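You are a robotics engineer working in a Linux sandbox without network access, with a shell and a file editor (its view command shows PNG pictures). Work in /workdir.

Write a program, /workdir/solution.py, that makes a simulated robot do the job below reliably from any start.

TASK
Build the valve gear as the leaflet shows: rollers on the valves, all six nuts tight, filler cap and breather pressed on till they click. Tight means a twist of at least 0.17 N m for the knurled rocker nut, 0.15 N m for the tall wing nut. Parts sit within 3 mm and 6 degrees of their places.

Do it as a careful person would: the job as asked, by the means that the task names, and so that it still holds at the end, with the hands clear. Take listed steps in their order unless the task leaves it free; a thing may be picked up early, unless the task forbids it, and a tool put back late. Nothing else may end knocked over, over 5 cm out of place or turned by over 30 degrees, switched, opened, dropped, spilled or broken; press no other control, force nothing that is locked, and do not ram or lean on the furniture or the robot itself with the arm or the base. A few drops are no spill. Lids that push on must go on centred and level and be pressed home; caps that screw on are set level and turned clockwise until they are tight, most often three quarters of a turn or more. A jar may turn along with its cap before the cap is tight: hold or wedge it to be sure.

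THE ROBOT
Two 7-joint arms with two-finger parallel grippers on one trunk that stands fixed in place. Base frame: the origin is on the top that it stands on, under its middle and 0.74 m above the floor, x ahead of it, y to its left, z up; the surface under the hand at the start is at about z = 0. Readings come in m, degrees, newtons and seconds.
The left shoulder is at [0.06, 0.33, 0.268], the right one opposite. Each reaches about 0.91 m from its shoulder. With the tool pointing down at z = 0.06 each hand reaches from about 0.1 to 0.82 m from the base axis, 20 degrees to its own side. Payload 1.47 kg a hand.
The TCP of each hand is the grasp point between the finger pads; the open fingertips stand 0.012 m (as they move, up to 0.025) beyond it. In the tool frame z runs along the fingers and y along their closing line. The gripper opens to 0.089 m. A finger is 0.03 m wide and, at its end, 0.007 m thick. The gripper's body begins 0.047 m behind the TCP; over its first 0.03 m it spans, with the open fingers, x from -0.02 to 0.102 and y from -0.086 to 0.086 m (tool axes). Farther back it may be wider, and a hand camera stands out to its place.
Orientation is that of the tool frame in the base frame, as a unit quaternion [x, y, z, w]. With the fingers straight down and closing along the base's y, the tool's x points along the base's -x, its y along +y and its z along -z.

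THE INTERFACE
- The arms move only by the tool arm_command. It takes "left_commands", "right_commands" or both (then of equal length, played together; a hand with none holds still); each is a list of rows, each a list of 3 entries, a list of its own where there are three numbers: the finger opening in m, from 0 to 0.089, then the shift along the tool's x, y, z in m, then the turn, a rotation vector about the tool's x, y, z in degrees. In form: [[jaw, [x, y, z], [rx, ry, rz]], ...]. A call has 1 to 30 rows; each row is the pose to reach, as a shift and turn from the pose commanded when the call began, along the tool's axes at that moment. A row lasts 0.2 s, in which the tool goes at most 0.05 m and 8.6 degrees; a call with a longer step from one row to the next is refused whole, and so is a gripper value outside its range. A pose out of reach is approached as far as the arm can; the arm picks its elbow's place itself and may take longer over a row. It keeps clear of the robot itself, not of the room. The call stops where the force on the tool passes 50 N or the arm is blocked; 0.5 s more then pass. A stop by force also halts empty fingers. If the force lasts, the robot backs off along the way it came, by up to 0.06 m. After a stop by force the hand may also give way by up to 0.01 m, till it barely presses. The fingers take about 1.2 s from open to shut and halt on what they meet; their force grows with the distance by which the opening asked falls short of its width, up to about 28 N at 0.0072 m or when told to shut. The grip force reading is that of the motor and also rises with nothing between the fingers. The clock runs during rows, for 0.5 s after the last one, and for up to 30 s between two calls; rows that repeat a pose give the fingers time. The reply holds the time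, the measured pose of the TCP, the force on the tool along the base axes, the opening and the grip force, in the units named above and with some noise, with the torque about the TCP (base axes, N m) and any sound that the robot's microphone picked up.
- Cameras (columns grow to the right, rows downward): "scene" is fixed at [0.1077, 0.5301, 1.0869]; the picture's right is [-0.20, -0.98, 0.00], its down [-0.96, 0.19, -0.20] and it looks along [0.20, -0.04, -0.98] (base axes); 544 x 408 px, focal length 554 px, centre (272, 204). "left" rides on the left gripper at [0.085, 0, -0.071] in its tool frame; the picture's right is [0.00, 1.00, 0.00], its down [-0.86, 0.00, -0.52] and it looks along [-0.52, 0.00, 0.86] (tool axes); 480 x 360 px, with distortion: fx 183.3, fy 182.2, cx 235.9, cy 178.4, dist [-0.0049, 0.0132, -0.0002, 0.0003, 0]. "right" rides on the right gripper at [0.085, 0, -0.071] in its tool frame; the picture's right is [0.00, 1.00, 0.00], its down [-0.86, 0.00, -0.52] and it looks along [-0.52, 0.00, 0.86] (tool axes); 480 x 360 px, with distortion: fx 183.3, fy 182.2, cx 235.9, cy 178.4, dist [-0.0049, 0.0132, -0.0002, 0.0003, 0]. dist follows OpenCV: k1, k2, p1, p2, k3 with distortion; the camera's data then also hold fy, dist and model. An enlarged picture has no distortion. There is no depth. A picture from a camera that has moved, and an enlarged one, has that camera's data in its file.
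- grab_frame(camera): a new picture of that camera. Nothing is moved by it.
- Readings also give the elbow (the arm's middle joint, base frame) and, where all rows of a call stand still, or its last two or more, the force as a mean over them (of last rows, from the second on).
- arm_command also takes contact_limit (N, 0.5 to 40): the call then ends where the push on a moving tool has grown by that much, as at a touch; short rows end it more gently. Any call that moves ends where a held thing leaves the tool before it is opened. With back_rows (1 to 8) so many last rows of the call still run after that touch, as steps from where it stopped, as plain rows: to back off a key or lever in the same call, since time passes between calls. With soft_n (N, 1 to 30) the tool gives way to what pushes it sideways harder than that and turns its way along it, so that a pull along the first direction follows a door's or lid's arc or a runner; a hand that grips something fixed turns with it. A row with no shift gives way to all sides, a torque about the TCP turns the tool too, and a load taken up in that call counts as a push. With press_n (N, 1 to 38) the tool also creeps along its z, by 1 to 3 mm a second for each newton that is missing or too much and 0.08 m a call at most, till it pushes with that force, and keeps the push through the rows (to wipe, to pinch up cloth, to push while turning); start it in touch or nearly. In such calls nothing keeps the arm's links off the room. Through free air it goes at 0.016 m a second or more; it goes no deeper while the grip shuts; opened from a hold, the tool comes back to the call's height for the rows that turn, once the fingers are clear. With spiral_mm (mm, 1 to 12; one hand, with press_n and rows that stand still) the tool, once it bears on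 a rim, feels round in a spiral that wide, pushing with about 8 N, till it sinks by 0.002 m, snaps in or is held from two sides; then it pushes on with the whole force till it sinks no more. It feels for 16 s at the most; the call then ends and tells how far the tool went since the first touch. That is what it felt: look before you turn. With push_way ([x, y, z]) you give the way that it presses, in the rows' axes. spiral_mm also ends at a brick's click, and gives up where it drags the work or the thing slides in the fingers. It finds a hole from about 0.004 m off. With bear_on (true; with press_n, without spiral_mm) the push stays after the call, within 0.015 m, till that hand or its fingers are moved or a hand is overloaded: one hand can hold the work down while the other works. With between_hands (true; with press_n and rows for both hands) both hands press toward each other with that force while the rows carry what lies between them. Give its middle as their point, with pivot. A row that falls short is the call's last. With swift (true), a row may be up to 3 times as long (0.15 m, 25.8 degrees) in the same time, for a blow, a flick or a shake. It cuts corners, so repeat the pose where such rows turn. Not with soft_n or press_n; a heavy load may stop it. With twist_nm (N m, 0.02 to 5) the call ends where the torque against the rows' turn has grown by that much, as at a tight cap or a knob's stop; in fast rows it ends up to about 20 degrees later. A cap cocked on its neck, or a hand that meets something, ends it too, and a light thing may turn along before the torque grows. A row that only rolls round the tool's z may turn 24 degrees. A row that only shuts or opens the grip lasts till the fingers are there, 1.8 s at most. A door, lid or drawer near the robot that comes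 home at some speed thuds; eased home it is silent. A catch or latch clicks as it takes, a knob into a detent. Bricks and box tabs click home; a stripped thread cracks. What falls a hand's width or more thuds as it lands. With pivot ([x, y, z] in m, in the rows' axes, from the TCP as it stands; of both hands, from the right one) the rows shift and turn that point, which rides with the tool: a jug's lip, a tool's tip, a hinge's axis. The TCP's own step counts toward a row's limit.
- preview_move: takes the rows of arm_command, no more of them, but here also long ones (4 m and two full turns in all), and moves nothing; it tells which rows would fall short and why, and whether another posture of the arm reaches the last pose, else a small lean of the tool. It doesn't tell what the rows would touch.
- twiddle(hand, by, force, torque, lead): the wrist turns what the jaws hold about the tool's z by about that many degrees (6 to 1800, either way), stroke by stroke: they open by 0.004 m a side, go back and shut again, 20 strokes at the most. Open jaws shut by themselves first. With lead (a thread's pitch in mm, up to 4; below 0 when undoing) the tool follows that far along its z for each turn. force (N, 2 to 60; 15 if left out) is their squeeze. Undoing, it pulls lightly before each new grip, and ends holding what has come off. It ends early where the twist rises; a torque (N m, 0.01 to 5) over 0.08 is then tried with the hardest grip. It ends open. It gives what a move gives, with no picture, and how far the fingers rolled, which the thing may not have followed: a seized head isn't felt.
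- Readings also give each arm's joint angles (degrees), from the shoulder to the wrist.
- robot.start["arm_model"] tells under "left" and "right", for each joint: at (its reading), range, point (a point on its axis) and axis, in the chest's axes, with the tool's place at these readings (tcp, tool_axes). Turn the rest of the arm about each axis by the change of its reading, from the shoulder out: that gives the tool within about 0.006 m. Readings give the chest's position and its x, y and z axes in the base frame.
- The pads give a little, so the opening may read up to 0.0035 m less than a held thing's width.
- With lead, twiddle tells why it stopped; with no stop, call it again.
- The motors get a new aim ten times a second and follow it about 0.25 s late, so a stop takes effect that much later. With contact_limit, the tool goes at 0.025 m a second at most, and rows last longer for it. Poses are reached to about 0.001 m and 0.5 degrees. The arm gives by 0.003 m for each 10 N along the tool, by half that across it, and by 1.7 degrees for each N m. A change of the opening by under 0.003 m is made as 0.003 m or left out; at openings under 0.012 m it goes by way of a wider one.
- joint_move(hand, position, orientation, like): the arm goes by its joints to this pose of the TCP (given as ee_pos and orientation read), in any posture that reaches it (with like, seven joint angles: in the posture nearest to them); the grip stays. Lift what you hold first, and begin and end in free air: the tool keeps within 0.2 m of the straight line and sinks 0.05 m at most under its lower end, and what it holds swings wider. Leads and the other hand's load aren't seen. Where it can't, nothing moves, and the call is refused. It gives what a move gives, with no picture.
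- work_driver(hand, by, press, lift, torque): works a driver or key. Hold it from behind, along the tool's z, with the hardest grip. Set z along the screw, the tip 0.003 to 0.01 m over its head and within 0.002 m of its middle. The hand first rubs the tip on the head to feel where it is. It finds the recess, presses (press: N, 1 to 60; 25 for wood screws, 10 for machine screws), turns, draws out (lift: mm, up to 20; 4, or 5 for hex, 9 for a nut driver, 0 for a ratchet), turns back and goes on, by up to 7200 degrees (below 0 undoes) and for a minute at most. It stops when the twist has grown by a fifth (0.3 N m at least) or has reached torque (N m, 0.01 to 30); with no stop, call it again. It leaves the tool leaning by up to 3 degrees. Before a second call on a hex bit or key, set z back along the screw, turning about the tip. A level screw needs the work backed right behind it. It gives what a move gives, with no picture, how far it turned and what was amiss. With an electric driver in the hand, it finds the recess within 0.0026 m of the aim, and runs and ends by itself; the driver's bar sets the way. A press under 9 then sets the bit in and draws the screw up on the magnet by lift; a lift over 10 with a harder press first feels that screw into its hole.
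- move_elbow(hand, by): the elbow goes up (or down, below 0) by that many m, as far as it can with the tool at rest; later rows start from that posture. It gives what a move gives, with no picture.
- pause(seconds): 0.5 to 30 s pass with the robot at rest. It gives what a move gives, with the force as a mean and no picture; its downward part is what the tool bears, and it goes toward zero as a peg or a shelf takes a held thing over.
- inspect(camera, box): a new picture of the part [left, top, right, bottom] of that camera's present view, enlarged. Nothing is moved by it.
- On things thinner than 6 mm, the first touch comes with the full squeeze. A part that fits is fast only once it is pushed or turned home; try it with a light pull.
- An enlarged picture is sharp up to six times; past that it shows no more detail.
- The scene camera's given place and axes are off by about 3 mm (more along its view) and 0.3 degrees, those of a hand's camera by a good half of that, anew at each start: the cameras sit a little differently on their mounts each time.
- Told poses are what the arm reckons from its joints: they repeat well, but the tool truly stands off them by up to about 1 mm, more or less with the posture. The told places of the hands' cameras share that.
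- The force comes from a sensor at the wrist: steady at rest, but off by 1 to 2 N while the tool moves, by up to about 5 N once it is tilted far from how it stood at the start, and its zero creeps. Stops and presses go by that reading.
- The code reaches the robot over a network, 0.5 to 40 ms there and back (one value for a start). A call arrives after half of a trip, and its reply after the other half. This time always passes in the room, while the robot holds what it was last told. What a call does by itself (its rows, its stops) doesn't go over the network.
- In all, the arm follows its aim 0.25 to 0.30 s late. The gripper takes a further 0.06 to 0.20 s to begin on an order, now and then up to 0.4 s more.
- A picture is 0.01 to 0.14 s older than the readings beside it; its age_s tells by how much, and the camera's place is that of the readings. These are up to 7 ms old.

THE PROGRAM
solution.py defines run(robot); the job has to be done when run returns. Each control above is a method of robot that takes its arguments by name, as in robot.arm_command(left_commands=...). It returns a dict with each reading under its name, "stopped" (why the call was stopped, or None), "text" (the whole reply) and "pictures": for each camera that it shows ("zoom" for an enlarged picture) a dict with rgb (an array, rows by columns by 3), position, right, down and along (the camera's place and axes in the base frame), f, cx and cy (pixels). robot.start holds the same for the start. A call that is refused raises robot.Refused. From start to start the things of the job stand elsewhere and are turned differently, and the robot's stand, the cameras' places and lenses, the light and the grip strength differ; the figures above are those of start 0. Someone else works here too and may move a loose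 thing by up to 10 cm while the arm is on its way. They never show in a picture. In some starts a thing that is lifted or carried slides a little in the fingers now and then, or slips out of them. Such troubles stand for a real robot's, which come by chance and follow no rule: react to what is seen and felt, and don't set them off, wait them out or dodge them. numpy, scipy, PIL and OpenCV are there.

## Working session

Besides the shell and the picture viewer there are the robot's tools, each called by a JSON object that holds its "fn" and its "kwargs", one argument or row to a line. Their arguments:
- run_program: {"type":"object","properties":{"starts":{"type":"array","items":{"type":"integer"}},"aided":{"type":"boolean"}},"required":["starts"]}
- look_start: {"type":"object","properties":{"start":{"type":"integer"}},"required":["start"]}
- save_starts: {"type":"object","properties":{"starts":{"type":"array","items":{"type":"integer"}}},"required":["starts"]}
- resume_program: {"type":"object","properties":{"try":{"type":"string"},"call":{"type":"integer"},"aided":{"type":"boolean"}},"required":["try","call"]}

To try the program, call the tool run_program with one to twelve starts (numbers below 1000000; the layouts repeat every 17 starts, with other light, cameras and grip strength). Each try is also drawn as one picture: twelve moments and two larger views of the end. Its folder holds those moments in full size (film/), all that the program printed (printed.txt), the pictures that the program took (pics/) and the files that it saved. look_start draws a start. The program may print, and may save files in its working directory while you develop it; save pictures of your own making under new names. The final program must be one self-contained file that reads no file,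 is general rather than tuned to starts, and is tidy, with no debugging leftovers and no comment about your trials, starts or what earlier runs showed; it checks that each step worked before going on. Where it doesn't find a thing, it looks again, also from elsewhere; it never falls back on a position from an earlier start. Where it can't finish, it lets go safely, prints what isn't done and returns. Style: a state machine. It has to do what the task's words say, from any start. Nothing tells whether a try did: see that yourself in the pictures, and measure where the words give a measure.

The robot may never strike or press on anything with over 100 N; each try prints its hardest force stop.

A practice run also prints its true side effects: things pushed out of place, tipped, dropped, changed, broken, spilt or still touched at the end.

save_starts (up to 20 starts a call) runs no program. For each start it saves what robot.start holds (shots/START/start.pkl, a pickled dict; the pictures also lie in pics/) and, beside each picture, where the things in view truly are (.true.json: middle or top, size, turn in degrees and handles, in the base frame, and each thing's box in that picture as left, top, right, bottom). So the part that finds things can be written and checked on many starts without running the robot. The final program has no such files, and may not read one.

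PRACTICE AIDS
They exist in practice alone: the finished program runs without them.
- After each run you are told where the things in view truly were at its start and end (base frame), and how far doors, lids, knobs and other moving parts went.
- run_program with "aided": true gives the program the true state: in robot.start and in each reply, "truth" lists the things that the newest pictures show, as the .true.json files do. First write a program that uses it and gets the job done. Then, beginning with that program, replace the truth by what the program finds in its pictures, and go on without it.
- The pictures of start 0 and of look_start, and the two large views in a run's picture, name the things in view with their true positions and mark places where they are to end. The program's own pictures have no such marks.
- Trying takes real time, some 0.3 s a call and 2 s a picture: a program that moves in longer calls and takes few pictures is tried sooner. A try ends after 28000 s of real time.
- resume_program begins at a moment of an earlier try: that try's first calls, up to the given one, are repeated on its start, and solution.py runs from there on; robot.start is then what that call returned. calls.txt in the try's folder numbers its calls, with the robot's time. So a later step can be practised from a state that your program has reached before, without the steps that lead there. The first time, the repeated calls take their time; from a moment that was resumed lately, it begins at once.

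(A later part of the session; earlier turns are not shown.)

```bash
cd /workdir; cat dev/src/45_bench.py
```

```text
# ---------------------------------------------------------------- what is known to be on the bench

@dataclass(eq=False)
class Part:
    kind: Kind
    T: np.ndarray
    clarity: float = 1.5  # how plainly it last showed
    measured: bool = False
    is_fast: bool = False  # screwed tight or clicked on
    fitted: bool = False
    setbacks: int = 0
    moves: int = 0  # how often it was laid down on the way to its seat

    @property
    def shape(self):
        return self.kind.shape

    @property
    def centre(self):
        return carry(self.T, self.shape.centre)

    @property
    def is_sure(self):
        return self.clarity > 1

    @property
    def stands(self):
        """Whether it is a long part that stands on end, as in its hole or on its peg."""
        return bool(self.kind.homes) and tilt_of(self.T) < 25


class Bench:
    """The station's pose, the parts found so far and the robot's own fixed pieces."""

    def __init__(self, feet):
        self.feet, self.station, self.parts = feet, None, []
        self.leaflet = None  # its pose in the station's frame
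        self.mirages = []  # places at which a close look showed nothing
        self.failed_tools = []  # tool poses at which taking a part or laying it down has failed
        base = [drum(0, 0, 126, (0, 12), "steel"), drum(0, 0, 96, (12, 300), "steel"),
                block((-108, -40), (-30, 30), (0, 45), "steel")]
        mast = [drum(0, 0, 90, (0, 55), "steel"), block((-60, 78), (-27, 27), (55, 105), "black"),
                drum(0, 0, 45, (105, 600), "black")]
        self.robot = Shape(mast + [moved(pose(foot), solid) for foot in feet for solid in base], step=6)

    def bodies(self, *but):
        """The shapes and poses of all things but some parts or fixed shapes."""
        fixed = [(self.robot, pose())]
        if self.station is not None:
            fixed += [(shape, self.station) for shape in (HEAD, HOLDER, TRAY, RACK, NEIGHBOURS) if shape not in but]
            fixed += [(LEAFLET, self.station @ self.leaflet)]
        return fixed + [(part.shape, part.T) for part in self.parts if part not in but]

    def solids(self, *but):
        return sum((shape.solids.at(T) for shape, T in self.bodies(*but)), Solids.of([]))

    def loose(self, kind=None):
        return [part for part in self.parts if not part.fitted and kind in (None, part.kind)]

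    def neighbours(self, part, within):
        """The loose parts that come so near to a part, the nearest first."""
        solids = part.shape.solids.at(part.T)
        gaps = {other: solids.distance(carry(other.T, other.shape.cloud[::5])).min() for other in self.loose()}
        return sorted((other for other in gaps if other is not part and gaps[other] < within), key=gaps.get)

    def unsure(self):
        return [part for part in self.parts if not part.is_sure]

    def surplus(self, kind):
        return sum(part.kind is kind and part.is_sure for part in self.parts) - len(kind.seats)

    def missing(self):
        return [kind for kind in LEAFLET_ORDER if self.surplus(kind) < 0]

    def is_known(self, guess):
        return any(span(guess.centre, part.centre) < 0.01 for part in self.parts if part.is_sure)

    def note(self, part):
        """Takes a part into the list, in place of less plain guesses at the same thing; tells whether it did."""
        rivals = [other for other in self.loose() if span(other.centre[:2], part.centre[:2]) < (
            0.012 if other.is_sure and part.is_sure else 0.025)]
        if (part.clarity < 0.6 or any(other.is_sure or other.clarity > part.clarity for other in rivals)
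                or part.clarity < 1.4 and any(span(place[:2], part.centre[:2]) < 0.02 for place in self.mirages)):
            return False
        self.parts = [other for other in self.parts if other not in rivals] + [part]
        return True

    def forget(self, part):
        self.parts.remove(part)
        self.mirages.append(part.centre)

    def within(self, points, margin=0.0):
        """Which points lie over this station's share of the bench, grown by a margin."""
        xy = carry(inverse(self.station), points)[..., :2]
        return ((xy + margin > BENCH_TOP[0]) & (xy - margin < BENCH_TOP[1])).all(-1)

    def covers(self, points):
        """Which points lie where a part can be: over the bench, but not behind the leaflet or in the robot."""
        behind, along, _ = carry(inverse(self.station @ self.leaflet), points).T
        return (self.within(points, 0.015) & ((behind < -0.002) | (np.abs(along) > 0.222))
                & (self.robot.solids.distance(points) > 0.004))

    def floor(self, point):
        """The height of the bench, or of the plate on it, under a point."""
        plates = Solids.of([HEAD.list[0], HEAD.list[2], HOLDER.list[0], *TRAY.list[:5], *RACK.list[:3]]).at(self.station)
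        under = (np.abs(plates.local(point[None]))[:, 0, :2] < plates.half[:, :2]).all(1)
        return max((plates.frames[:, 2, 3] + plates.half[:, 2])[under], default=0.0)

    def levelled(self, shape, T):
        """The pose nearest to T in which the shape lies squarely on the floor under it."""
        up = max(np.vstack([T[:3, :3].T, -T[:3, :3].T]), key=lambda axis: axis[2])
        T = centred(shape, swung(up, Z) @ pose(axes=T[:3, :3]), carry(T, shape.centre))
        return shift(z=self.floor(carry(T, shape.centre)) - carry(T, shape.cloud)[:, 2].min()) @ T

    def resting(self, shape, turned, picture, pixel):
        """The pose of a shape, turned so, whose centre a pixel shows if it lies on the floor."""
        height = shape.height(turned)
        floor = self.floor(picture.on_level(pixel, height + 0.01))
        return centred(shape, turned, picture.on_level(pixel, height + floor * (floor < 0.03)))

    def can_lie(self, part):
        """Whether a part in this pose would be on a stand or on the bench, and neither hang in the air nor be sunk."""
        stands = self.station @ np.array(part.kind.homes + part.kind.seats)
        if part.stands and (np.abs(part.T - stands)[:, :3, 3] < (0.005, 0.005, 0.03)).all(1).any():
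            return True
        cloud, fixed = carry(part.T, part.shape.cloud), (STATION.solids + RACK.solids).at(self.station)
        depth = -np.percentile(np.minimum(fixed.distance(cloud), cloud[:, 2]), 5)
        if part.kind.homes and fixed.distance(part.centre[None])[0] < MM:
            return False
        fall = -Relief(self.solids(part)).rise(part.T[None], columns(part.shape.cloud), 2)[0]
        return depth < 6 * MM and fall < 5 * MM and self.covers(part.centre[None])[0]

    def obstacles(self, *but):
        return Obstacles([carry(T, shape.cloud) for shape, T in self.bodies(*but)])


class Obstacles:
    """Points on the surfaces of things, to measure gaps against."""

    def __init__(self, clouds):
        self.clouds = [(cloud, cloud.min(0), cloud.max(0)) for cloud in clouds]

    def gap(self, solids, most=0.02):
        """The gap between the solids and the nearest thing, the bench top included, up to most."""
        extent = (np.abs(solids.frames[:, :3, :3]) * solids.half[:, None]).sum(2)
        low, high = solids.frames[:, :3, 3] - extent, solids.frames[:, :3, 3] + extent
        gap = min(most, low[:, 2].min())
        for cloud, cloud_low, cloud_high in self.clouds:
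            close = ((low - most < cloud_high) & (high + most > cloud_low)).all(1)
            if close.any():
                inside = ((cloud > low[close].min(0) - most) & (cloud < high[close].max(0) + most)).all(1)
                if inside.any():
                    gap = min(gap, solids[close].distances(cloud[inside]).min())
        return gap


class Relief:
    """The bench as seen from above: the height of the highest thing on each square millimetre."""
    CORNER = np.array([-0.4, -0.7, 0])

    def __init__(self, solids):
        self.heights, self.grown = np.zeros((1800, 1300), np.float32), {}
        for hull in sorted(solids.hulls(), key=lambda hull: hull[:, 2].max()):
            pixels = np.round((hull - self.CORNER)[:, :2] / MM).astype(np.int32)
            cv2.fillConvexPoly(self.heights, cv2.convexHull(pixels), float(hull[:, 2].max()))

    def usual_height(self, points):
        return float(np.median(sample(self.heights, (points - self.CORNER)[None, :, :2] / MM)))

    def rise(self, tools, points, leeway):
        """How far each tool pose has to rise for its points to be above all things, grown by leeway (mm)."""
        if leeway not in self.grown:
            disc = cv2.getStructuringElement(cv2.MORPH_ELLIPSE, (2 * abs(leeway) + 1,) * 2)
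            self.grown[leeway] = (cv2.dilate if leeway > 0 else cv2.erode)(self.heights, disc)
        rows, rises = (pose(-self.CORNER) @ tools).astype(np.float32), [np.zeros(0)]
        for i in range(0, len(rows), 200):
            x, y, z = (rows[i:i + 200, k] @ points for k in range(3))
            rises.append((cv2.remap(self.grown[leeway], x / MM, y / MM, cv2.INTER_NEAREST) - z).max(1))
        return np.concatenate(rises)
```

```bash
cd /workdir; cat dev/src/60_plan.py
```

```text
# ---------------------------------------------------------------- choosing how to take a part and put it down

STEEPEST = 58  # how far the tool may lean
MARGINS = ((6, 3, 0.0), (4, 1, 0.4), (2, 0, 1.0))  # the gaps (mm) inside and outside the open fingers, and their cost
OFFSETS = np.array([0, -4, 4, -8, 8, -12, 12, -18, 18, -27, 27, -34, 34]) * MM  # along a grip, from its middle
PITCHES = np.array([tool_down(0, pitch) for pitch in np.arange(0, 360, 11.25)])


@dataclass
class Stance:
    """A pose of the tool at a part, the opening with which the fingers come or go, and how awkward it all is.
    For taking a part: also the tool's pose in the part's frame, the width there, and whether it suits the seat."""
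    T: np.ndarray
    opening: float
    cost: float
    G: np.ndarray = None
    width: float = 0.0
    to_seat: bool = False
    doubt: float = 0.0  # the share of the cost that is the grasp's own
    bend: int = 0  # -1 if it is best taken with the wrist flipped
    pull: np.ndarray = None  # for dragging a part: the shift


def lean_of(tools):
    return np.degrees(np.arccos(np.clip(-tools[..., 2, 2], -1, 1)))


def lifted(tools, heights):
    """Tool poses raised at right angles to their closing lines, so that what is between the pads stays there."""
    up = unit(Z - tools[..., 2:3, 1] * tools[..., :3, 1])
    tools = tools.copy()
    tools[..., :3, 3] += up * np.expand_dims(heights / up[..., 2], -1)
    return tools


def corners(shape, T):
    low, high = shape.cloud.min(0), shape.cloud.max(0)
    return carry(T, list(itertools.product(*zip(low, high))))


def likenesses(kind, T):
    """All poses in which a part stands as it does at T."""
    return [centred(kind.shape, T @ twin @ turned, carry(T, kind.shape.centre))
            for twin in (UPRIGHT, *kind.twins) for turned in (ALL_ROUND if kind.spins else [UPRIGHT])]


def tidied(kind, T):
    """The same pose with the part's z as high as its twins allow and, if it is round, its y level."""
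    T = max((centred(kind.shape, T @ twin, carry(T, kind.shape.centre)) for twin in (UPRIGHT, *kind.twins)),
            key=lambda twin: round(twin[2, 2], 3))
    return T @ turn(Z, np.degrees(np.arctan2(-T[2, 1], -T[2, 0]))) if kind.is_round and abs(T[2, 2]) < 0.999 else T


def nearest_likeness(kind, target, T):
    """The pose, of those in which a part stands as at target, to which it turns least from T."""
    twins = [centred(kind.shape, target @ twin, carry(target, kind.shape.centre)) for twin in (UPRIGHT, *kind.twins)]
    if kind.spins:
        twins = [pose(twin[:3, 3], swung(T[:3, 2], twin[:3, 2])[:3, :3] @ T[:3, :3]) for twin in twins]
    return min(twins, key=lambda twin: span(spin_of(twin @ inverse(T))))


def sits(kind, T, seat):
    """Whether a part at T is in its place."""
    seat, centre = nearest_likeness(kind, seat, T), kind.shape.centre
    return span(carry(T, centre), carry(seat, centre)) < 0.003 and span(spin_of(T @ inverse(seat))) < 6


def is_on_stud(part, seat):
    """Whether a part is a nut that is on the stud of its seat already."""
    return seat is not None and part.kind.torque > 0 and span(part.T[:2, 3], seat[:2, 3]) < 0.003 and tilt_of(part.T) < 12


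def lies_on(upper, lower):
    """Whether lifting the lower part would lift the upper one."""
    cloud = carry(upper.T, upper.shape.cloud)
    return any(lower.shape.solids.at(shift(z=z) @ lower.T).distance(cloud).min() < -2 * MM for z in (0.006, 0.014, 0.03))


@lru_cache(maxsize=None)
def faces(shape, grip, way):
    """Points between the two faces that a grip pinches, and points at which the part is wider than that."""
    frame = pose(np.array(grip.middle) * MM) @ grip.ways[way]
    grid, across = carry(frame, box_of_shifts((50, 0, 50), 1)), frame[:3, 1] * MM
    within, beyond = ([shape.solids.distance(grid + side * (grip.width / 2 + more) * across) < 0 for side in (-1, 1)]
                      for more in (-0.15, 1.3))
    return grid[within[0] & within[1]], np.vstack([grid[beyond[0] | beyond[1]][::3], 10 * Z + 10])


def bite(tools, points, width):
    """For each tool pose, how far inside the pads' outline the innermost of the points lies."""
    x, z = (tools[:, :3, k] @ points.T - (tools[:, :3, k] * tools[:, :3, 3]).sum(1)[:, None] for k in (0, 2))
    return np.minimum(0.015 - np.abs(x), fingertip(width) - z).max(1)


def grasps(part, grip, way, skew, relief):
    """Yields, for each margin, the tool poses at which the pads pinch a part one way, as deep as the things round it
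    allow; the same in the frame of the part, which shutting turns by skew; their costs; and the opening."""
    frame, width = part.T @ pose(np.array(grip.middle) * MM) @ grip.ways[way], grip.width * MM
    tools = frame @ PITCHES @ shift(z=grip.depth * MM - fingertip(width))
    tools = tools[lean_of(tools) < STEEPEST]
    along = min(frame[:3, 0], frame[:3, 2], key=lambda axis: abs(axis[2]))
    pitch = np.degrees(np.arccos(np.minimum(1, np.abs(tools[:, :3, 2] @ frame[:3, :3]).max(1))))
    prior = (grip.cost + np.abs(OFFSETS)[:, None] / 0.015 + lean_of(tools) / 50 + pitch / 80 + abs(skew) / 12).ravel()
    pivots = frame[:3, 3] + np.outer(OFFSETS, along)
    turns = np.repeat([pose(pivot) @ turn(Z, skew) @ pose(-pivot) for pivot in pivots], len(tools), 0)
    nominal = np.concatenate([pose(offset * along) @ tools for offset in OFFSETS])
    pinched, wider = (carry(part.T, points) for points in faces(part.shape, grip, way))
    i = np.nonzero(bite(nominal, pinched, width) > 2 * MM)[0]
    for clearance, leeway, cost in MARGINS:
        opening = min(round(grip.width + 2 * clearance + 0.6 * abs(skew)), 88)
        points = gripper_points(opening, round(grip.width))
        rise = np.maximum(0, relief.rise(turns[i] @ nominal[i], points, leeway) + 0.8 * MM)
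        tools = lifted(nominal[i], rise)
        depth, turned = bite(tools, pinched, width), turns[i] @ tools
        inmost = ((corners(part.shape, part.T) - tools[:, None, :3, 3]) @ tools[:, :3, 2:3]).min((1, 2))
        fine = (depth > 2 * MM) & (bite(tools, wider, width) < -MM) & (inmost > -0.04)
        for height in (0.0, 0.006, 0.015):
            fine[fine] = relief.rise(lifted(turned[fine], height), points, leeway) < 0
        costs = prior[i] + cost + rise / 0.02 + 6 * np.maximum(0, 1 - depth / 0.007) ** 2
        if fine.any():
            yield turned[fine], inverse(part.T) @ tools[fine], costs[fine], opening * MM


def settlings(part, G, width):
    """The ways to let a part go over the bench, squarely or askew, for each tool pose G in the part's frame:
    their costs, the directions in the part's frame that then point up, and the heights of its centre."""
    shape, back, angles = part.shape, -G[:, :3, 2], np.radians(np.arange(0, 85, 12))[:, None]
    own = shape.solids.hulls().reshape(-1, 3) - shape.centre
    hand = carry_all(G, gripper(round(width / MM) + 12, round(width / MM)).hulls().reshape(-1, 3)) - shape.centre
    found, urge = [], 5 * (1 + part.moves)
    for rest, twin in itertools.product(part.kind.rests, (UPRIGHT, *part.kind.twins)):
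        up = np.tile((rest @ twin)[2, :3], (len(G), 1))
        up = unit(back * (1, 1, 0) + 1e-6 * X) if part.kind.is_round and abs(rest[2, 2]) < 0.5 else up
        aside = unit(back - (back * up).sum(1)[:, None] * up + 1e-6 * np.roll(up, 1, 1))
        ups = np.cos(angles) * up[:, None] + np.sin(angles) * aside[:, None]
        height, lean = -(ups @ own.T).min(2), np.degrees(np.arccos(np.clip((ups * back[:, None]).sum(2), -1, 1)))
        drop = np.maximum(0, 1.5 * MM - (ups @ hand.transpose(0, 2, 1)).min(2) - height)
        weight = height + 0.25 * height[:, :1] * np.cos(angles.T)  # how high its weight is, to be on the safe side
        may_topple = np.cumsum(np.diff(weight, append=0) < 0, 1) * angles.T > 0
        cost = (urge * (tilt_of(rest) / 90 + 3 * may_topple) + (np.degrees(angles.T) / 24) ** 2 + drop / 0.003
                + np.abs(height - height[:, :1]) / 0.008 + lean / 100 + 100 * (lean > STEEPEST + 8))
        found.append((cost, ups, height + drop))
    return [np.concatenate(arrays, 1) for arrays in zip(*found)]


def suits_seat(kind, grip, G):
    """Which tool poses in a part's frame leave the tool upright enough to fit the part, or square where it may not lean."""
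    lean = np.min([lean_of(twin @ G) for twin in (UPRIGHT, *kind.twins)], 0)
    is_square = (lean < 1) & (np.linalg.norm(G[:, :2, 3] / MM - grip.middle[:2], axis=1) < 1)
    return (grip.cost < 1) & (lean < kind.slant if kind.slant else is_square)


def easiest(arm, stances, path_of):
    """Yields the stances that the arm can take along a path of poses, the least awkward first."""
    waiting, ready = sorted(stances, key=lambda s: s.cost), []
    while waiting or ready:
        if ready and (not waiting or ready[0].cost < waiting[0].cost + 0.7):
            yield ready.pop(0)
            continue
        batch, waiting = waiting[:32], waiting[32:]
        postures, strains = arm.chain.postures([path_of(s) for s in batch], arm.q, arm.bend)
        for s, cost, q in zip(batch, 0.7 * strains + effort(arm.q, postures, arm.bend), postures):
            s.cost, s.bend = s.cost + cost, -int(q[5] < 0)
        ready = sorted(ready + [s for s, strain in zip(batch, strains) if strain < HARD], key=lambda s: s.cost)


def first_reached(arm, stances):
    return next((s for s in itertools.islice(stances, 40) if arm.reaches(s.T, s.opening)), None)


def like_failed(bench, tools):
    """The cost of tool poses for being like those that have not worked."""
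    return sum(2 * np.maximum(0, 1 - np.linalg.norm((tools - failed) * (1, 1, 1, 10), axis=(1, 2)) / 0.6)
               for failed in bench.failed_tools)


def options(arm, part, relief, to_seat):
    """For each way that the tool can point, the best stances for taking a part to its seat and to a free spot."""
    kind, best = part.kind, {}
    ways = [(grip, k) for grip in kind.grips for k, way in enumerate(grip.ways) if abs(part.T[2] @ way[:, 1]) < 0.5]
    skews = [0] if kind.is_round and abs(part.T[2, 2]) > 0.7 else [0, -15, 15, -30, 30]
    for (grip, way), skew in itertools.product(ways, skews):
        for tools, G, costs, opening in grasps(part, grip, way, skew, relief):
            costs += 2 * np.maximum(0, 1 - arm.chain.off_foot(tools) / 0.02) ** 2
            costs += like_failed(arm.bench, tools)
            routes = {True: costs + 100 * ~(suits_seat(kind, grip, G) & (to_seat and not skew)),
                      False: costs + 3 + settlings(part, G, grip.width * MM)[0].min(1)}
            for (direct, total), i in itertools.product(routes.items(), range(len(tools))):
                key = (grip, direct, *np.round(tools[i, :3, :3], 2).ravel())
                if total[i] < (best[key].cost if key in best else 100):
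                    best[key] = Stance(tools[i], opening, total[i], G[i], grip.width * MM, direct, costs[i])
    return best.values()


def at_part(arm, part, seat, *but):
    """The best stance for taking a part, as if some others were gone: straight to its seat, if one is given, or else
    to a free spot; or None."""
    relief = Relief(arm.bench.solids(part, *but))

    def serving(stances):
        ready = []
        for s in stances:
            while ready and ready[0].cost < s.cost + 0.7:
                yield ready.pop(0)
            there = at_seat(arm, part.kind, seat, s.G, s.width, relief) if s.to_seat else s
            if there:
                s.cost, s.bend = s.cost + s.to_seat * min(0.7 * there.cost, 2.5), there.bend
                ready = sorted(ready + [s], key=lambda s: s.cost)
        yield from ready

    stances = options(arm, part, relief, seat is not None)
    return first_reached(arm, serving(easiest(arm, stances, lambda s: pick_path(part, seat, s.T))))


def pick_path(part, seat, tool):
    """The poses that taking a part leads the tool through; a nut that is on its stud is screwed on from there."""
    strokes = seat_path(part.kind, tool)[2:] if is_on_stud(part, seat) else []
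    return [shift(z=0.03) @ lifted(tool, 0.015), tool, *strokes]


def seat_path(kind, tool):
    """The poses that fitting takes the tool through: over the work, down and, if it has to screw, round and up."""
    strokes = [tool @ turn(Z, a) for a in (60, 120, 180)] + [shift(z=0.03) @ tool @ HALF_TURN]
    return [shift(z=0.07) @ tool, tool] + (strokes if kind.torque else [])


def at_seat(arm, kind, seat, G, width, relief, slack=MM):
    """The best stance for fitting a part that is held at G (the tool's pose in the part's frame), or None."""
    tools, stances = shift(z=kind.fall) @ np.array(likenesses(kind, seat)) @ G, {}
    for clearance, leeway, cost in ((2, 0, 0.9), (4, 0, 0.5), (2, 2, 0.4), (4, 2, 0.0)):
        opening = round(width / MM) + 2 * clearance
        rise = relief.rise(tools, gripper_points(opening, round(width / MM)), kind.leeway + leeway)
        costs = cost + np.maximum(0, rise) / MM
        for i in np.nonzero((rise < slack) & (lean_of(tools) < kind.slant + 4))[0]:
            if i not in stances or costs[i] < stances[i].cost:
                stances[i] = Stance(tools[i], opening * MM, costs[i])
    return next(easiest(arm, stances.values(), lambda s: seat_path(kind, s.T)), None)


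def crowding(bench, part, spots):
    """How hard a part would be to take from each spot, for the things round it and the robot itself; and its room."""
    solids, spots = bench.solids(part), spots * (1, 1, 0)
    room = np.min([solids.distance(spots + height * Z) for height in (0.003, 0.06)], 0) - min(part.shape.reach, 0.05)
    to_foot, to_mast = (np.linalg.norm(spots - place, axis=1) for place in (bench.feet[0], 0))
    return ((np.maximum(0, 0.05 - room) / 0.04) ** 2 + np.maximum(0, 0.23 - to_foot) / 0.05
            + np.maximum(0, 0.22 - to_mast) / 0.05 + np.maximum(0, -spots[:, 1]) / 0.1), room


def free_spots(bench, part, shun):
    """Places on the bare bench and their costs: best near the part and not crowded, but away from those to shun."""
    spots = carry(bench.station, box_of_shifts((200, 280, 0), 10)) * (1, 1, 0)
    costs, room = crowding(bench, part, spots)
    costs += np.linalg.norm(spots - part.centre, axis=1) / 0.4
    costs += sum(3 * np.maximum(0, 1 - np.linalg.norm(spots - place, axis=1) / 0.16) for place in shun)
    chosen, is_open = [], room > -0.01
    while len(chosen) < 24 and is_open.any():
        chosen.append(np.argmin(costs + 100 * ~is_open))
        is_open &= np.linalg.norm(spots - spots[chosen[-1]], axis=1) > 0.025
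    return spots[chosen], costs[chosen]


def at_rest(arm, seat, shun):
    """The best stance for letting the part in the fingers go over a free spot, as near to upright as may be; or None.
    A long part that is bound for a seat has to lie where a leaning hand can take it."""
    part, G, width = arm.load, inverse(arm.hold), round(arm.held_width / MM)
    relief, (spots, spot_costs) = Relief(arm.bench.solids(part)), free_spots(arm.bench, part, shun)
    (costs,), (ups,), (heights,) = settlings(part, G[None], arm.held_width)
    points, stances = np.hstack([gripper_points(width + 12, width), columns(carry(arm.hold, part.shape.cloud[::3]))]), []
    for k in np.argsort(costs)[:12]:
        turns = [centred(part.shape, turned @ swung(ups[k], Z), (heights[k] + MM) * Z) @ G for turned in ALL_ROUND[::2]]
        tools = np.concatenate([pose(spot) @ turns for spot in spots])
        total = costs[k] + np.repeat(spot_costs, len(turns)) + like_failed(arm.bench, tools)
        stances += [Stance(tools[i], (width + 12) * MM, total[i]) for i in np.nonzero(relief.rise(tools, points, 8) < 0)[0]]
    stances = easiest(arm, stances, lambda s: [shift(z=0.06) @ s.T, s.T])
    if seat is None or not part.kind.homes:
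        return first_reached(arm, stances)
    tried = []
    for s in itertools.islice(stances, 400):
        if all(span((s.T - other.T) * (1, 1, 1, 10)) > 0.7 for other in tried) and arm.reaches(s.T, s.opening):
            onward = at_part(arm, replace(part, T=arm.bench.levelled(part.shape, s.T @ arm.hold)), seat, part)
            s.cost += onward.cost if onward else 100
            tried.append(s)
            if len(tried) > 24 or onward and onward.to_seat:
                break
    return min(tried, key=lambda s: s.cost, default=None)


def pulls_into_open(bench, part, relief):
    """The shifts along the bench, the best first, that take a part to a less crowded place and meet nothing."""
    pulls = np.array([(bench.station @ turned)[:3, 0] * (length, length, 0) for turned in ALL_ROUND
                      for length in (0.03, 0.05, 0.08, 0.12, 0.16)])
    costs = crowding(bench, part, part.centre + np.vstack([pulls, np.zeros(3)]))[0]
    costs, found = costs[:-1] + np.linalg.norm(pulls, axis=1) / 0.15 - costs[-1], []
    for pull in pulls[np.argsort(costs)[:np.sum(costs < 0)]]:
        way = np.array([pose(share * pull) @ part.T for share in np.linspace(0, 1, 16)])
        rises = np.maximum(0, relief.rise(way, columns(part.shape.cloud), -2))
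        if (rises.max() < rises[0] + 3 * MM and bench.covers(part.centre + [pull + 0.03 * unit(pull)])[0]
                and all(angle(pull, other) > 20 for other in found)):
            found.append(pull)
    return found


def touches(count=2500):
    """Tool poses, leaning all ways, in which the shut fingertips rest on the origin; and how poor a touch each is."""
    draw = np.random.default_rng(0)
    angles = draw.normal(0, (20, 20, 14), (count, 3)) * (draw.random((count, 3)) < 0.55)
    tools = np.array([tool_down(90 * i + yaw, pitch) @ turn(X, roll) for i, (yaw, pitch, roll) in enumerate(angles)])
    tips = carry_all(tools, np.array([(x, y, fingertip(0)) for x in (-0.013, 0.013) for y in (-0.005, 0.005)]))
    is_low = tips[..., 2:] < tips[..., 2:].min(1, keepdims=True) + MM
    weights = is_low * draw.random((count, 4, 1)) ** 3
    tools[:, :3, 3] = -(tips * weights).sum(1) / weights.sum(1)
    off_middle = np.linalg.norm((tips * is_low).sum(1) / is_low.sum(1) + tools[:, :3, 3], axis=1)
    return tools, lean_of(tools) / 40 + 1 / is_low.sum((1, 2)) + off_middle / 0.012


def at_drag(arm, part):
    """The best stance for setting the shut fingertips on a part and drawing it towards the open; or None."""
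    bench, cloud, points = arm.bench, carry(part.T, part.shape.cloud), gripper_points(0, 0)
    relief, own, stances = Relief(bench.solids(part)), Relief(part.shape.solids.at(part.T)), []
    tips, priors = touches()
    for (rank, pull), ahead in itertools.product(enumerate(pulls_into_open(bench, part, relief)[:4]), (0.35, 0.7, 0, -0.6)):
        over, way = part.centre + ahead * part.shape.reach * unit(pull) + 0.03 * Z, unit(pull)
        tools = pose(cloud[np.linalg.norm(cloud - over, axis=1).argmin()], bench.station[:3, :3]) @ tips
        tools[:, 2, 3] += np.maximum(0, own.rise(tools, points, 0))
        i = np.argsort(priors)
        i = i[relief.rise(tools[i], points, 1) < -MM][:150]
        steps = np.arange(0.006, span(pull) + 0.003, 0.006)
        free, roomy = (np.array([relief.rise(pose(step * way) @ tools[i], points, leeway) < -MM for step in steps])
                       for leeway in (1, 5))
        lengths = 0.006 * free.cumprod(0).sum(0)
        costs = (priors[i] + 0.4 * rank + abs(ahead - 0.35) + 3 * (1 - lengths / span(pull)) - roomy.mean(0)
                 + 2 * np.maximum(0, 1 - arm.chain.off_foot(tools[i]) / 0.02) ** 2 + like_failed(bench, tools[i]))
        stances += [Stance(T, 0.0, cost, pull=length * way) for T, cost, length in zip(tools[i], costs, lengths)
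                    if length > 0.02]
    return first_reached(arm, easiest(arm, stances, drag_path))


def drag_path(stance):
    return [shift(z=0.05) @ stance.T, stance.T, pose(stance.pull) @ stance.T]
```

```bash
cd /workdir; sed -n 1,340p dev/src/70_job.py
```

```text
# ---------------------------------------------------------------- the job

class State(Enum):
    GET_READY = auto()
    SEARCH = auto()
    IDENTIFY = auto()
    CHOOSE = auto()
    MEASURE = auto()
    PLAN = auto()
    DRAG = auto()
    PICK = auto()
    LAY_DOWN = auto()
    FIT = auto()
    FASTEN = auto()
    CHECK = auto()
    RECOVER = auto()
    FINISH = auto()


PATIENCE = 20  # how many setbacks one part may take


class Job:
    """The state machine: each state is a method that does its step, checks it and names the next state."""

    def __init__(self, robot):
        self.bench = Bench([Chain(robot.start, side).foot for side in ("left", "right")])
        self.arm, self.idle_arm = Arm(robot, "left", self.bench), Arm(robot, "right", self.bench)
        self.steps = [(kind, seat) for kind in LEAFLET_ORDER for seat in kind.seats]
        self.part = self.stance = self.origin = self.lost_at = None
        self.to_seat, self.eyes = True, []  # whether the part is bound for its seat; where the bench was searched from
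        self.in_way_of = []  # where the parts lie that the chosen one is moved away from
        self.searches = self.setbacks = self.retries = 0  # since a part was last found, fitted, picked

    @property
    def kind(self):
        return self.steps[0][0]

    @property
    def seat(self):
        return self.bench.station @ self.steps[0][1]

    @property
    def goal(self):
        """The chosen part's seat, or None if it is only to be moved."""
        return self.seat if self.to_seat else None

    def run(self, state=State.GET_READY):
        while state:
            say(f"{self.arm.reply['t']:.0f} cpu{_time.process_time():.0f} {state.name} {len(self.steps)} {self.part.kind.name if self.part else ''}")  #DBG
            checkpoint(self, state)  #DBG
            try:
                state = getattr(self, state.name.lower())()
            except Exception as trouble:  # whatever goes wrong, the job has to end with the hand empty and clear
                say('TROUBLE', state.name, trouble if isinstance(trouble, Trouble) else 'CRASH ' + __import__('traceback').format_exc())  #DBG
                print(f"Setback in {state.name}: {trouble}")
                self.setbacks += 1
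                state = None if state is State.FINISH else State.RECOVER if self.setbacks < PATIENCE else State.FINISH
        if self.steps:
            left = Counter(kind.name for kind, _ in self.steps)
            print("Not done:", ", ".join(f"{name} ({count})" for name, count in left.items()))

    # -- finding the station and the parts

    def get_ready(self):
        arm, bench = self.arm, self.bench
        self.idle_arm.travel(shift(0.25, -0.6, 0.36) @ tool_down(150))
        for x, y in ((0.36, 0.3), (0.36, 0.05), (0.36, 0.52), (0.44, 0.2)):
            arm.travel(shift(x, y, 0.42) @ tool_down(180, 20))
            wide = arm.picture()
            station = find_station(wide)
            if station is not None:
                bench.station, bench.leaflet, arm.chain.wall = station, find_leaflet(wide, station), station @ WALL
                say('leaflet', show(bench.leaflet))  #DBG
                break
        else:
            raise Trouble("the head is not in sight")
        bench.parts = [Part(kind, bench.station @ home) for kind in LEAFLET_ORDER for home in kind.homes]
        self.spot(wide, [COVERS, GASKETS])
        views = []
        for yaw in (180, 90, 0, 270):
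            views.append(arm.look(corners(HEAD, bench.station), 0.27, 0.0, [v.eye for v in views[-1:]], yaw, at=HEAD))
        bench.station, arm.mount = calibrate(views, bench.station)
        say('calibrated', show(bench.station), (arm.mount[:3, 3] / MM).round(1))  #DBG
        for part, home in zip(bench.parts, (home for kind in LEAFLET_ORDER for home in kind.homes)):
            part.T = bench.station @ home
        return State.SEARCH

    def search(self):
        """Looks the bench over, each time from other places; after the first time, only till nothing is missing."""
        arm, bench, earlier = self.arm, self.bench, list(self.eyes)
        grid = carry(bench.station, box_of_shifts((340, 340, 0), 20) + 0.012 * Z)
        grid = grid[bench.within(grid) & bench.covers(grid) & (grid[:, 0] > -0.02)]
        grid = grid[HEAD.solids.at(bench.station).distance(grid) > 0]
        close = np.linalg.norm(grid[:, None] - grid, axis=2) < 0.13
        urge = np.ones(len(grid))
        if self.lost_at is not None:
            urge += 20 * np.exp(-0.5 * (np.linalg.norm(grid - self.lost_at, axis=1) / 0.07) ** 2)
        self.searches, self.setbacks = self.searches + 1, self.setbacks + 1
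        if self.searches > 1:
            bench.mirages = []
        while (close @ urge).max() > 2.5 and (not earlier or bench.missing()):
            i = np.argmax((close @ urge) * (1 - 0.5 * np.linalg.norm(grid - arm.T[:3, 3], axis=1)))
            targets = grid[close[i] & (urge > 0)]
            urge[close[i]] = np.maximum(0, urge[close[i]] - 0.35)
            try:
                picture = arm.look(np.vstack([targets, grid[i]]), 0.33, 0.06, earlier[-12:], opening=0.03)
            except Trouble:
                urge[close[i]] = 0
                continue
            self.eyes.append(picture.eye)
            self.spot(picture, self.sought())
            seen = np.ones(len(grid), bool)
            for offset in (0.03 * X, -0.03 * X, 0.03 * Y, -0.03 * Y):
                seen &= picture.inside(picture.project(grid + offset)) & ~picture.hand.hide(grid + offset, picture.eye)
            fixed = bench.solids(*bench.loose())
            urge[seen & ~fixed.hide(grid + 0.015 * Z, picture.eye)] = 0
        self.lost_at = None
        if self.searches > 1 and bench.missing():
            self.search_station()
        return State.IDENTIFY

    def search_station(self):
        """Notes guesses at where a missing part is: on a stand, in its seat or somewhere on the head."""
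        bench = self.bench
        picture = self.arm.look(corners(HEAD, bench.station), 0.25, 0.01, self.eyes[-1:], opening=0.03, at=HEAD)
        self.eyes.append(picture.eye)
        for kind in bench.missing():
            stands = [bench.station @ home for home in kind.homes] + ([self.seat] if kind is self.kind else [])
            guesses = guesses_on_head(picture, kind, bench) if kind.is_small else []
            for guess in guesses + [Part(kind, T, 0.7) for T in stands]:
                bench.note(guess)

    def sought(self, *also):
        """The kinds that an unknown thing may be: those that are missing, and small ones that may have been moved."""
        return [kind for kind in LEAFLET_ORDER if kind in (*also, *self.bench.missing())
                or kind.is_small and not kind.homes and self.bench.loose(kind)]

    def spot(self, picture, kinds):
        """Notes the parts that a picture just taken shows, enlarging each small thing to tell what it is."""
        bench, tried, more = self.bench, [], True
        while more:
            more = False
            for pixel, length, choice in list(sightings(picture, bench, kinds)):
                point = picture.on_level(pixel, 0.01)
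                if (not choice or not bench.covers(point[None])[0]
                        or any(span(pixel, at) < 4 and set(choice) <= set(others) for at, others in tried)):
                    continue
                tried.append((pixel, choice))
                view = self.arm.picture(point[None], length / 2 * MM + 0.02) if choice[0].is_small else picture
                part = recognised([view], choice, point, length, bench, bench.solids(*bench.unsure()))
                more |= bench.note(part) and part.is_sure

    def identify(self):
        """While a part is missing, takes a close look at the things that may be it."""
        bench = self.bench
        say('known:', *(f'{p.kind.name[-5:]} {(p.centre / MM).round().astype(int).tolist()} {p.clarity:.2f};' for p in bench.loose() if not p.kind.homes))  #DBG
        doubtful = [part for part in bench.loose() if not part.is_sure or not part.measured and not part.stands
                    and (bench.surplus(part.kind) > 0 or self.searches > 2)]
        if bench.missing() and doubtful:
            self.examine(min(doubtful, key=lambda part: abs(part.clarity - 1) - 0.3 * (part.kind in bench.missing())))
            return State.IDENTIFY
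        bench.parts = [part for part in bench.parts if part.is_sure]
        if bench.missing() and self.searches < 2:
            return State.SEARCH
        if not bench.loose(self.kind):
            raise Trouble(f"no {self.kind.name} is in sight")
        self.searches = 0
        return State.CHOOSE

    def choose(self):
        if not self.steps or self.setbacks >= PATIENCE:
            return State.FINISH
        parts = self.bench.loose(self.kind)
        if not parts:
            return State.SEARCH
        self.part = min(parts, key=lambda part: (span(part.centre, self.seat[:3, 3]) > 0.06,
                                                 part.setbacks - part.measured - part.clarity))
        self.to_seat, self.in_way_of = True, []
        return State.MEASURE

    def measure(self):
        """Finds the exact pose of the chosen part, and of the parts beside it."""
        kind = self.part.kind
        for part in [self.part] + self.bench.neighbours(self.part, 0.03):
            if not part.measured and (part is self.part or not part.stands):
                self.examine(part)
            if self.part not in self.bench.loose(kind):
                return State.CHOOSE
        return State.PLAN

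    def examine(self, part):
        """Fits a part to close pictures from several sides. It may turn out to be another kind, or not to be there."""
        arm, bench, kind = self.arm, self.bench, part.kind
        others, pictures = bench.solids(part, *bench.unsure()), []

        def look(guess):
            pictures.append(arm.look(corners(guess.shape, guess.T), 0.17 + 1.2 * guess.shape.reach,
                                     0.015 if guess.is_sure else 0.03, [p.eye for p in pictures], at=part, opening=0.04))

        look(part)
        look(part)
        fit = standing_fit(pictures, part, others) if part.stands else full_fit(pictures, kind, part.centre, bench, others)
        say('  examined', kind.name, [p.name for p in pictures], fit, 'from', show(part.T))  #DBG
        found = Part(kind, tidied(kind, fit.T), fit.clarity(kind))
        if found.clarity < 1.2 and kind.is_small:
            other = recognised(pictures, [k for k in self.sought(kind) if k.is_small], part.centre, 50, bench, others)
            found = max(found, other, key=lambda guess: guess.clarity)
        if found.is_sure and tilt_of(found.T) > 2:
            with suppress(Trouble):
                look(found)
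            fit = polished(pictures, found.shape, [found.T], bench, others)
            found.T = tidied(found.kind, fit.T)
            say('  third view', pictures[-1].name, fit)  #DBG
        bench.forget(part)
        if found.is_sure and found.kind.is_small and not bench.can_lie(found): say('  impossible', found.kind.name, show(found.T), found.clarity)  #DBG
        if bench.is_known(found) or not found.is_sure or found.kind.is_small and not bench.can_lie(found):
            self.lost_at = part.centre if part.is_sure else self.lost_at
            return
        bench.mirages.pop()
        bench.parts.append(part)
        part.kind, part.clarity, part.measured = found.kind, found.clarity, True
        part.T = shift(z=max(0.0, -carry(found.T, found.shape.cloud)[:, 2].min())) @ found.T

    # -- taking a part

    def plan(self):
        """Chooses a grasp: straight to the seat if one serves, else by way of a free spot. Where there is no good
        one, a neighbour is moved first or the part is dragged into the open."""
        arm, bench, part = self.arm, self.bench, self.part
        if self.to_seat and sits(part.kind, part.T, self.seat) and (part.is_fast or not part.kind.fastening):
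            return self.next_step()
        if is_on_stud(part, self.goal):
            part.T = shift(*self.seat[:2, 3], part.T[2, 3]) @ turn(Z, yaw_of(part.T))
        around = [other for other in bench.neighbours(part, 0.1) if not other.stands and part.setbacks < 3]
        beside = [other for other in bench.neighbours(part, 0.03) if other in around]
        for other in beside:
            if lies_on(other, part):
                return self.move_first(other)
        grasp = at_part(arm, part, self.goal)
        if not grasp or grasp.doubt + part.setbacks > 4.5:
            freed = beside and at_part(arm, part, None, *beside)
            if freed and freed.doubt < (grasp.doubt - 2 if grasp else 4.5):
                return self.move_first(beside[0])
            self.stance = part.kind.is_small and not part.stands and not is_on_stud(part, self.goal) and at_drag(arm, part)
            if self.stance:
                say('  plan drag', show(self.stance.T), self.stance.pull.round(3), 'grasp', grasp and round(grasp.doubt, 1), round(self.stance.cost, 1))  #DBG
                return State.DRAG
        if grasp:
            self.stance, self.to_seat = grasp, grasp.to_seat
            say('  plan', 'seat' if self.to_seat else 'move', show(self.stance.T), 'G', show(self.stance.G), 'w', self.stance.width, 'open', self.stance.opening, round(self.stance.doubt, 1), round(self.stance.cost, 1))  #DBG
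            return State.PICK
        if around:
            return self.move_first(around[0])
        part.setbacks, part.measured = part.setbacks + 1, False
        raise Trouble(f"no grasp reaches the {part.kind.name}")

    def move_first(self, other):
        """Turns to a part that is in the way of the chosen one."""
        self.part.setbacks, self.part.measured = self.part.setbacks + 1, False
        self.in_way_of.append(self.part.centre)
        self.part, self.to_seat = other, False
        return State.MEASURE

    def drag(self):
        """Sets the shut fingertips lightly on the part and draws it along the bench; it is then looked for anew."""
        arm, part, stance = self.arm, self.part, self.stance
        self.bench.failed_tools.append(stance.T)
        above, *then = drag_path(stance)
        arm.travel(above, then, 0.0, stance.bend)
        part.measured = False
        if arm.feel(shift(z=0.008) @ stance.T, 5, 0.004):
            raise Trouble(f"the fingers do not reach the {part.kind.name}")
        arm.feel(shift(z=-0.004) @ stance.T, 3)
        say('  touched', ((arm.T - stance.T)[:3, 3] / MM).round(1), arm.force)  #DBG
        arm.go(shift(z=-0.0015) @ arm.aim)
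        say('  pressing', arm.force)  #DBG
        end = pose(stance.pull) @ arm.aim
        for _ in range(8):
            left = arm.off(end)
            if not arm.feel(end, 14, 0.004) or arm.off(end) > left - MM or span(arm.force) > 8:
                break
        say('  dragged', ((arm.T - stance.T)[:3, 3] / MM).round(1), arm.force, arm.reply['stopped'])  #DBG
        part.T = pose((arm.T - stance.T)[:3, 3] * (1, 1, 0)) @ part.T
        arm.feel(shift(z=0.05) @ arm.aim, 12, 0.005)
        self.lose(part)
        return State.SEARCH

    def pick(self):
        arm, bench, part, grasp = self.arm, self.bench, self.part, self.stance
        bench.failed_tools.append(grasp.T)
        stays, (above, *then) = is_on_stud(part, self.goal), pick_path(part, self.goal, grasp.T)
        arm.travel(above, then, grasp.opening, grasp.bend)
        picture, others = arm.picture(corners(part.shape, part.T), 0.015), bench.solids(part)
        start = slide([picture], part.shape, part.T, box_of_shifts((2, 2, 0), 1), 0.8, others)
        fit = Fit.of([picture], part.shape, start, stiffness((1.5, 1.5, 0.3, 0.1, 0.1, 1.5)), others, prior=part.T)
        say('  pre-grasp', picture.name, fit, ((fit.T[:3, 3] - part.T[:3, 3]) / MM).round(1))  #DBG
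        part.measured = False
        if fit.edges < part.kind.plain - 0.1:
            bench.failed_tools.pop()
            raise Trouble(f"the {part.kind.name} is no longer where it was")
        tool, part.T = fit.T @ inverse(part.T) @ grasp.T, fit.T
        arm.go(shift(z=0.012) @ lifted(tool, 0.015))
        if not arm.feel(lifted(tool, 0.015), 5, 0.004):
            arm.feel(tool, 5, 0.003)
        if arm.off(tool) > 0.003:
            raise Trouble(f"the fingers were stopped {arm.off(tool):.3f} m short of the {part.kind.name}")
        arm.jaw(0.0)
        say('  gripped', arm.width, arm.force, ((arm.T[:3, 3] - tool[:3, 3]) / MM).round(1))  #DBG
        if not grasp.width - 0.005 < arm.width < grasp.width + (0.003 if self.to_seat else 0.007):
            part.setbacks += arm.width < 0.002
            raise Trouble(f"the fingers did not close on the {part.kind.name}")
        hold = inverse(arm.T) @ tool @ inverse(grasp.G)
        hold[1, 3] = inverse(grasp.G)[1, 3]
        arm.load, arm.hold, arm.held_width = part, hold, grasp.width
        self.origin, self.retries = part.T, 0
        if stays:
            return State.FASTEN
        if arm.feel(shift(z=0.03) @ arm.aim, 12, 0.004):
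            raise Trouble(f"the {part.kind.name} did not come up")
        bench.failed_tools.pop()
        arm.go(shift(z=0.025) @ arm.aim)
        self.measure_hold()
        return State.FIT if self.to_seat else State.LAY_DOWN

    def measure_hold(self, margin=0.015, has_missed=False):
        """Finds how the part sits in the fingers; gives the picture. That it has slid in them is believed more
        readily once it has missed its seat."""
        arm, part = self.arm, self.arm.load
        shape, others = part.shape, self.bench.solids(part)
        if arm.width < arm.held_width - 0.0055:
            raise Trouble(f"the {part.kind.name} has slipped")
        picture = arm.picture(corners(shape, part.T), margin)
        fit = Fit.of([picture], shape, part.T, stiffness((0.6, 0.2, 0.3, 0.2, 0.2, 0.5), arm.T), others)
        poses = [about_centre(shape, part.T, arm.T[:3, 1] * a) for a in (0, -6, 6, -14, 14, -25, 25, -40, 40)]
        poses = best_shifts([picture], shape, poses, box_of_shifts((12, 0, 12), 1.5, arm.T), 1.2, others, 2)
        pads = arm.T @ shift(z=fingertip(arm.width) - 0.003)
        slid = best_of([Fit.of([picture], shape, T, stiffness((4, 0.4, 4, 1, 8, 2), arm.T), others) for T in poses]
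```

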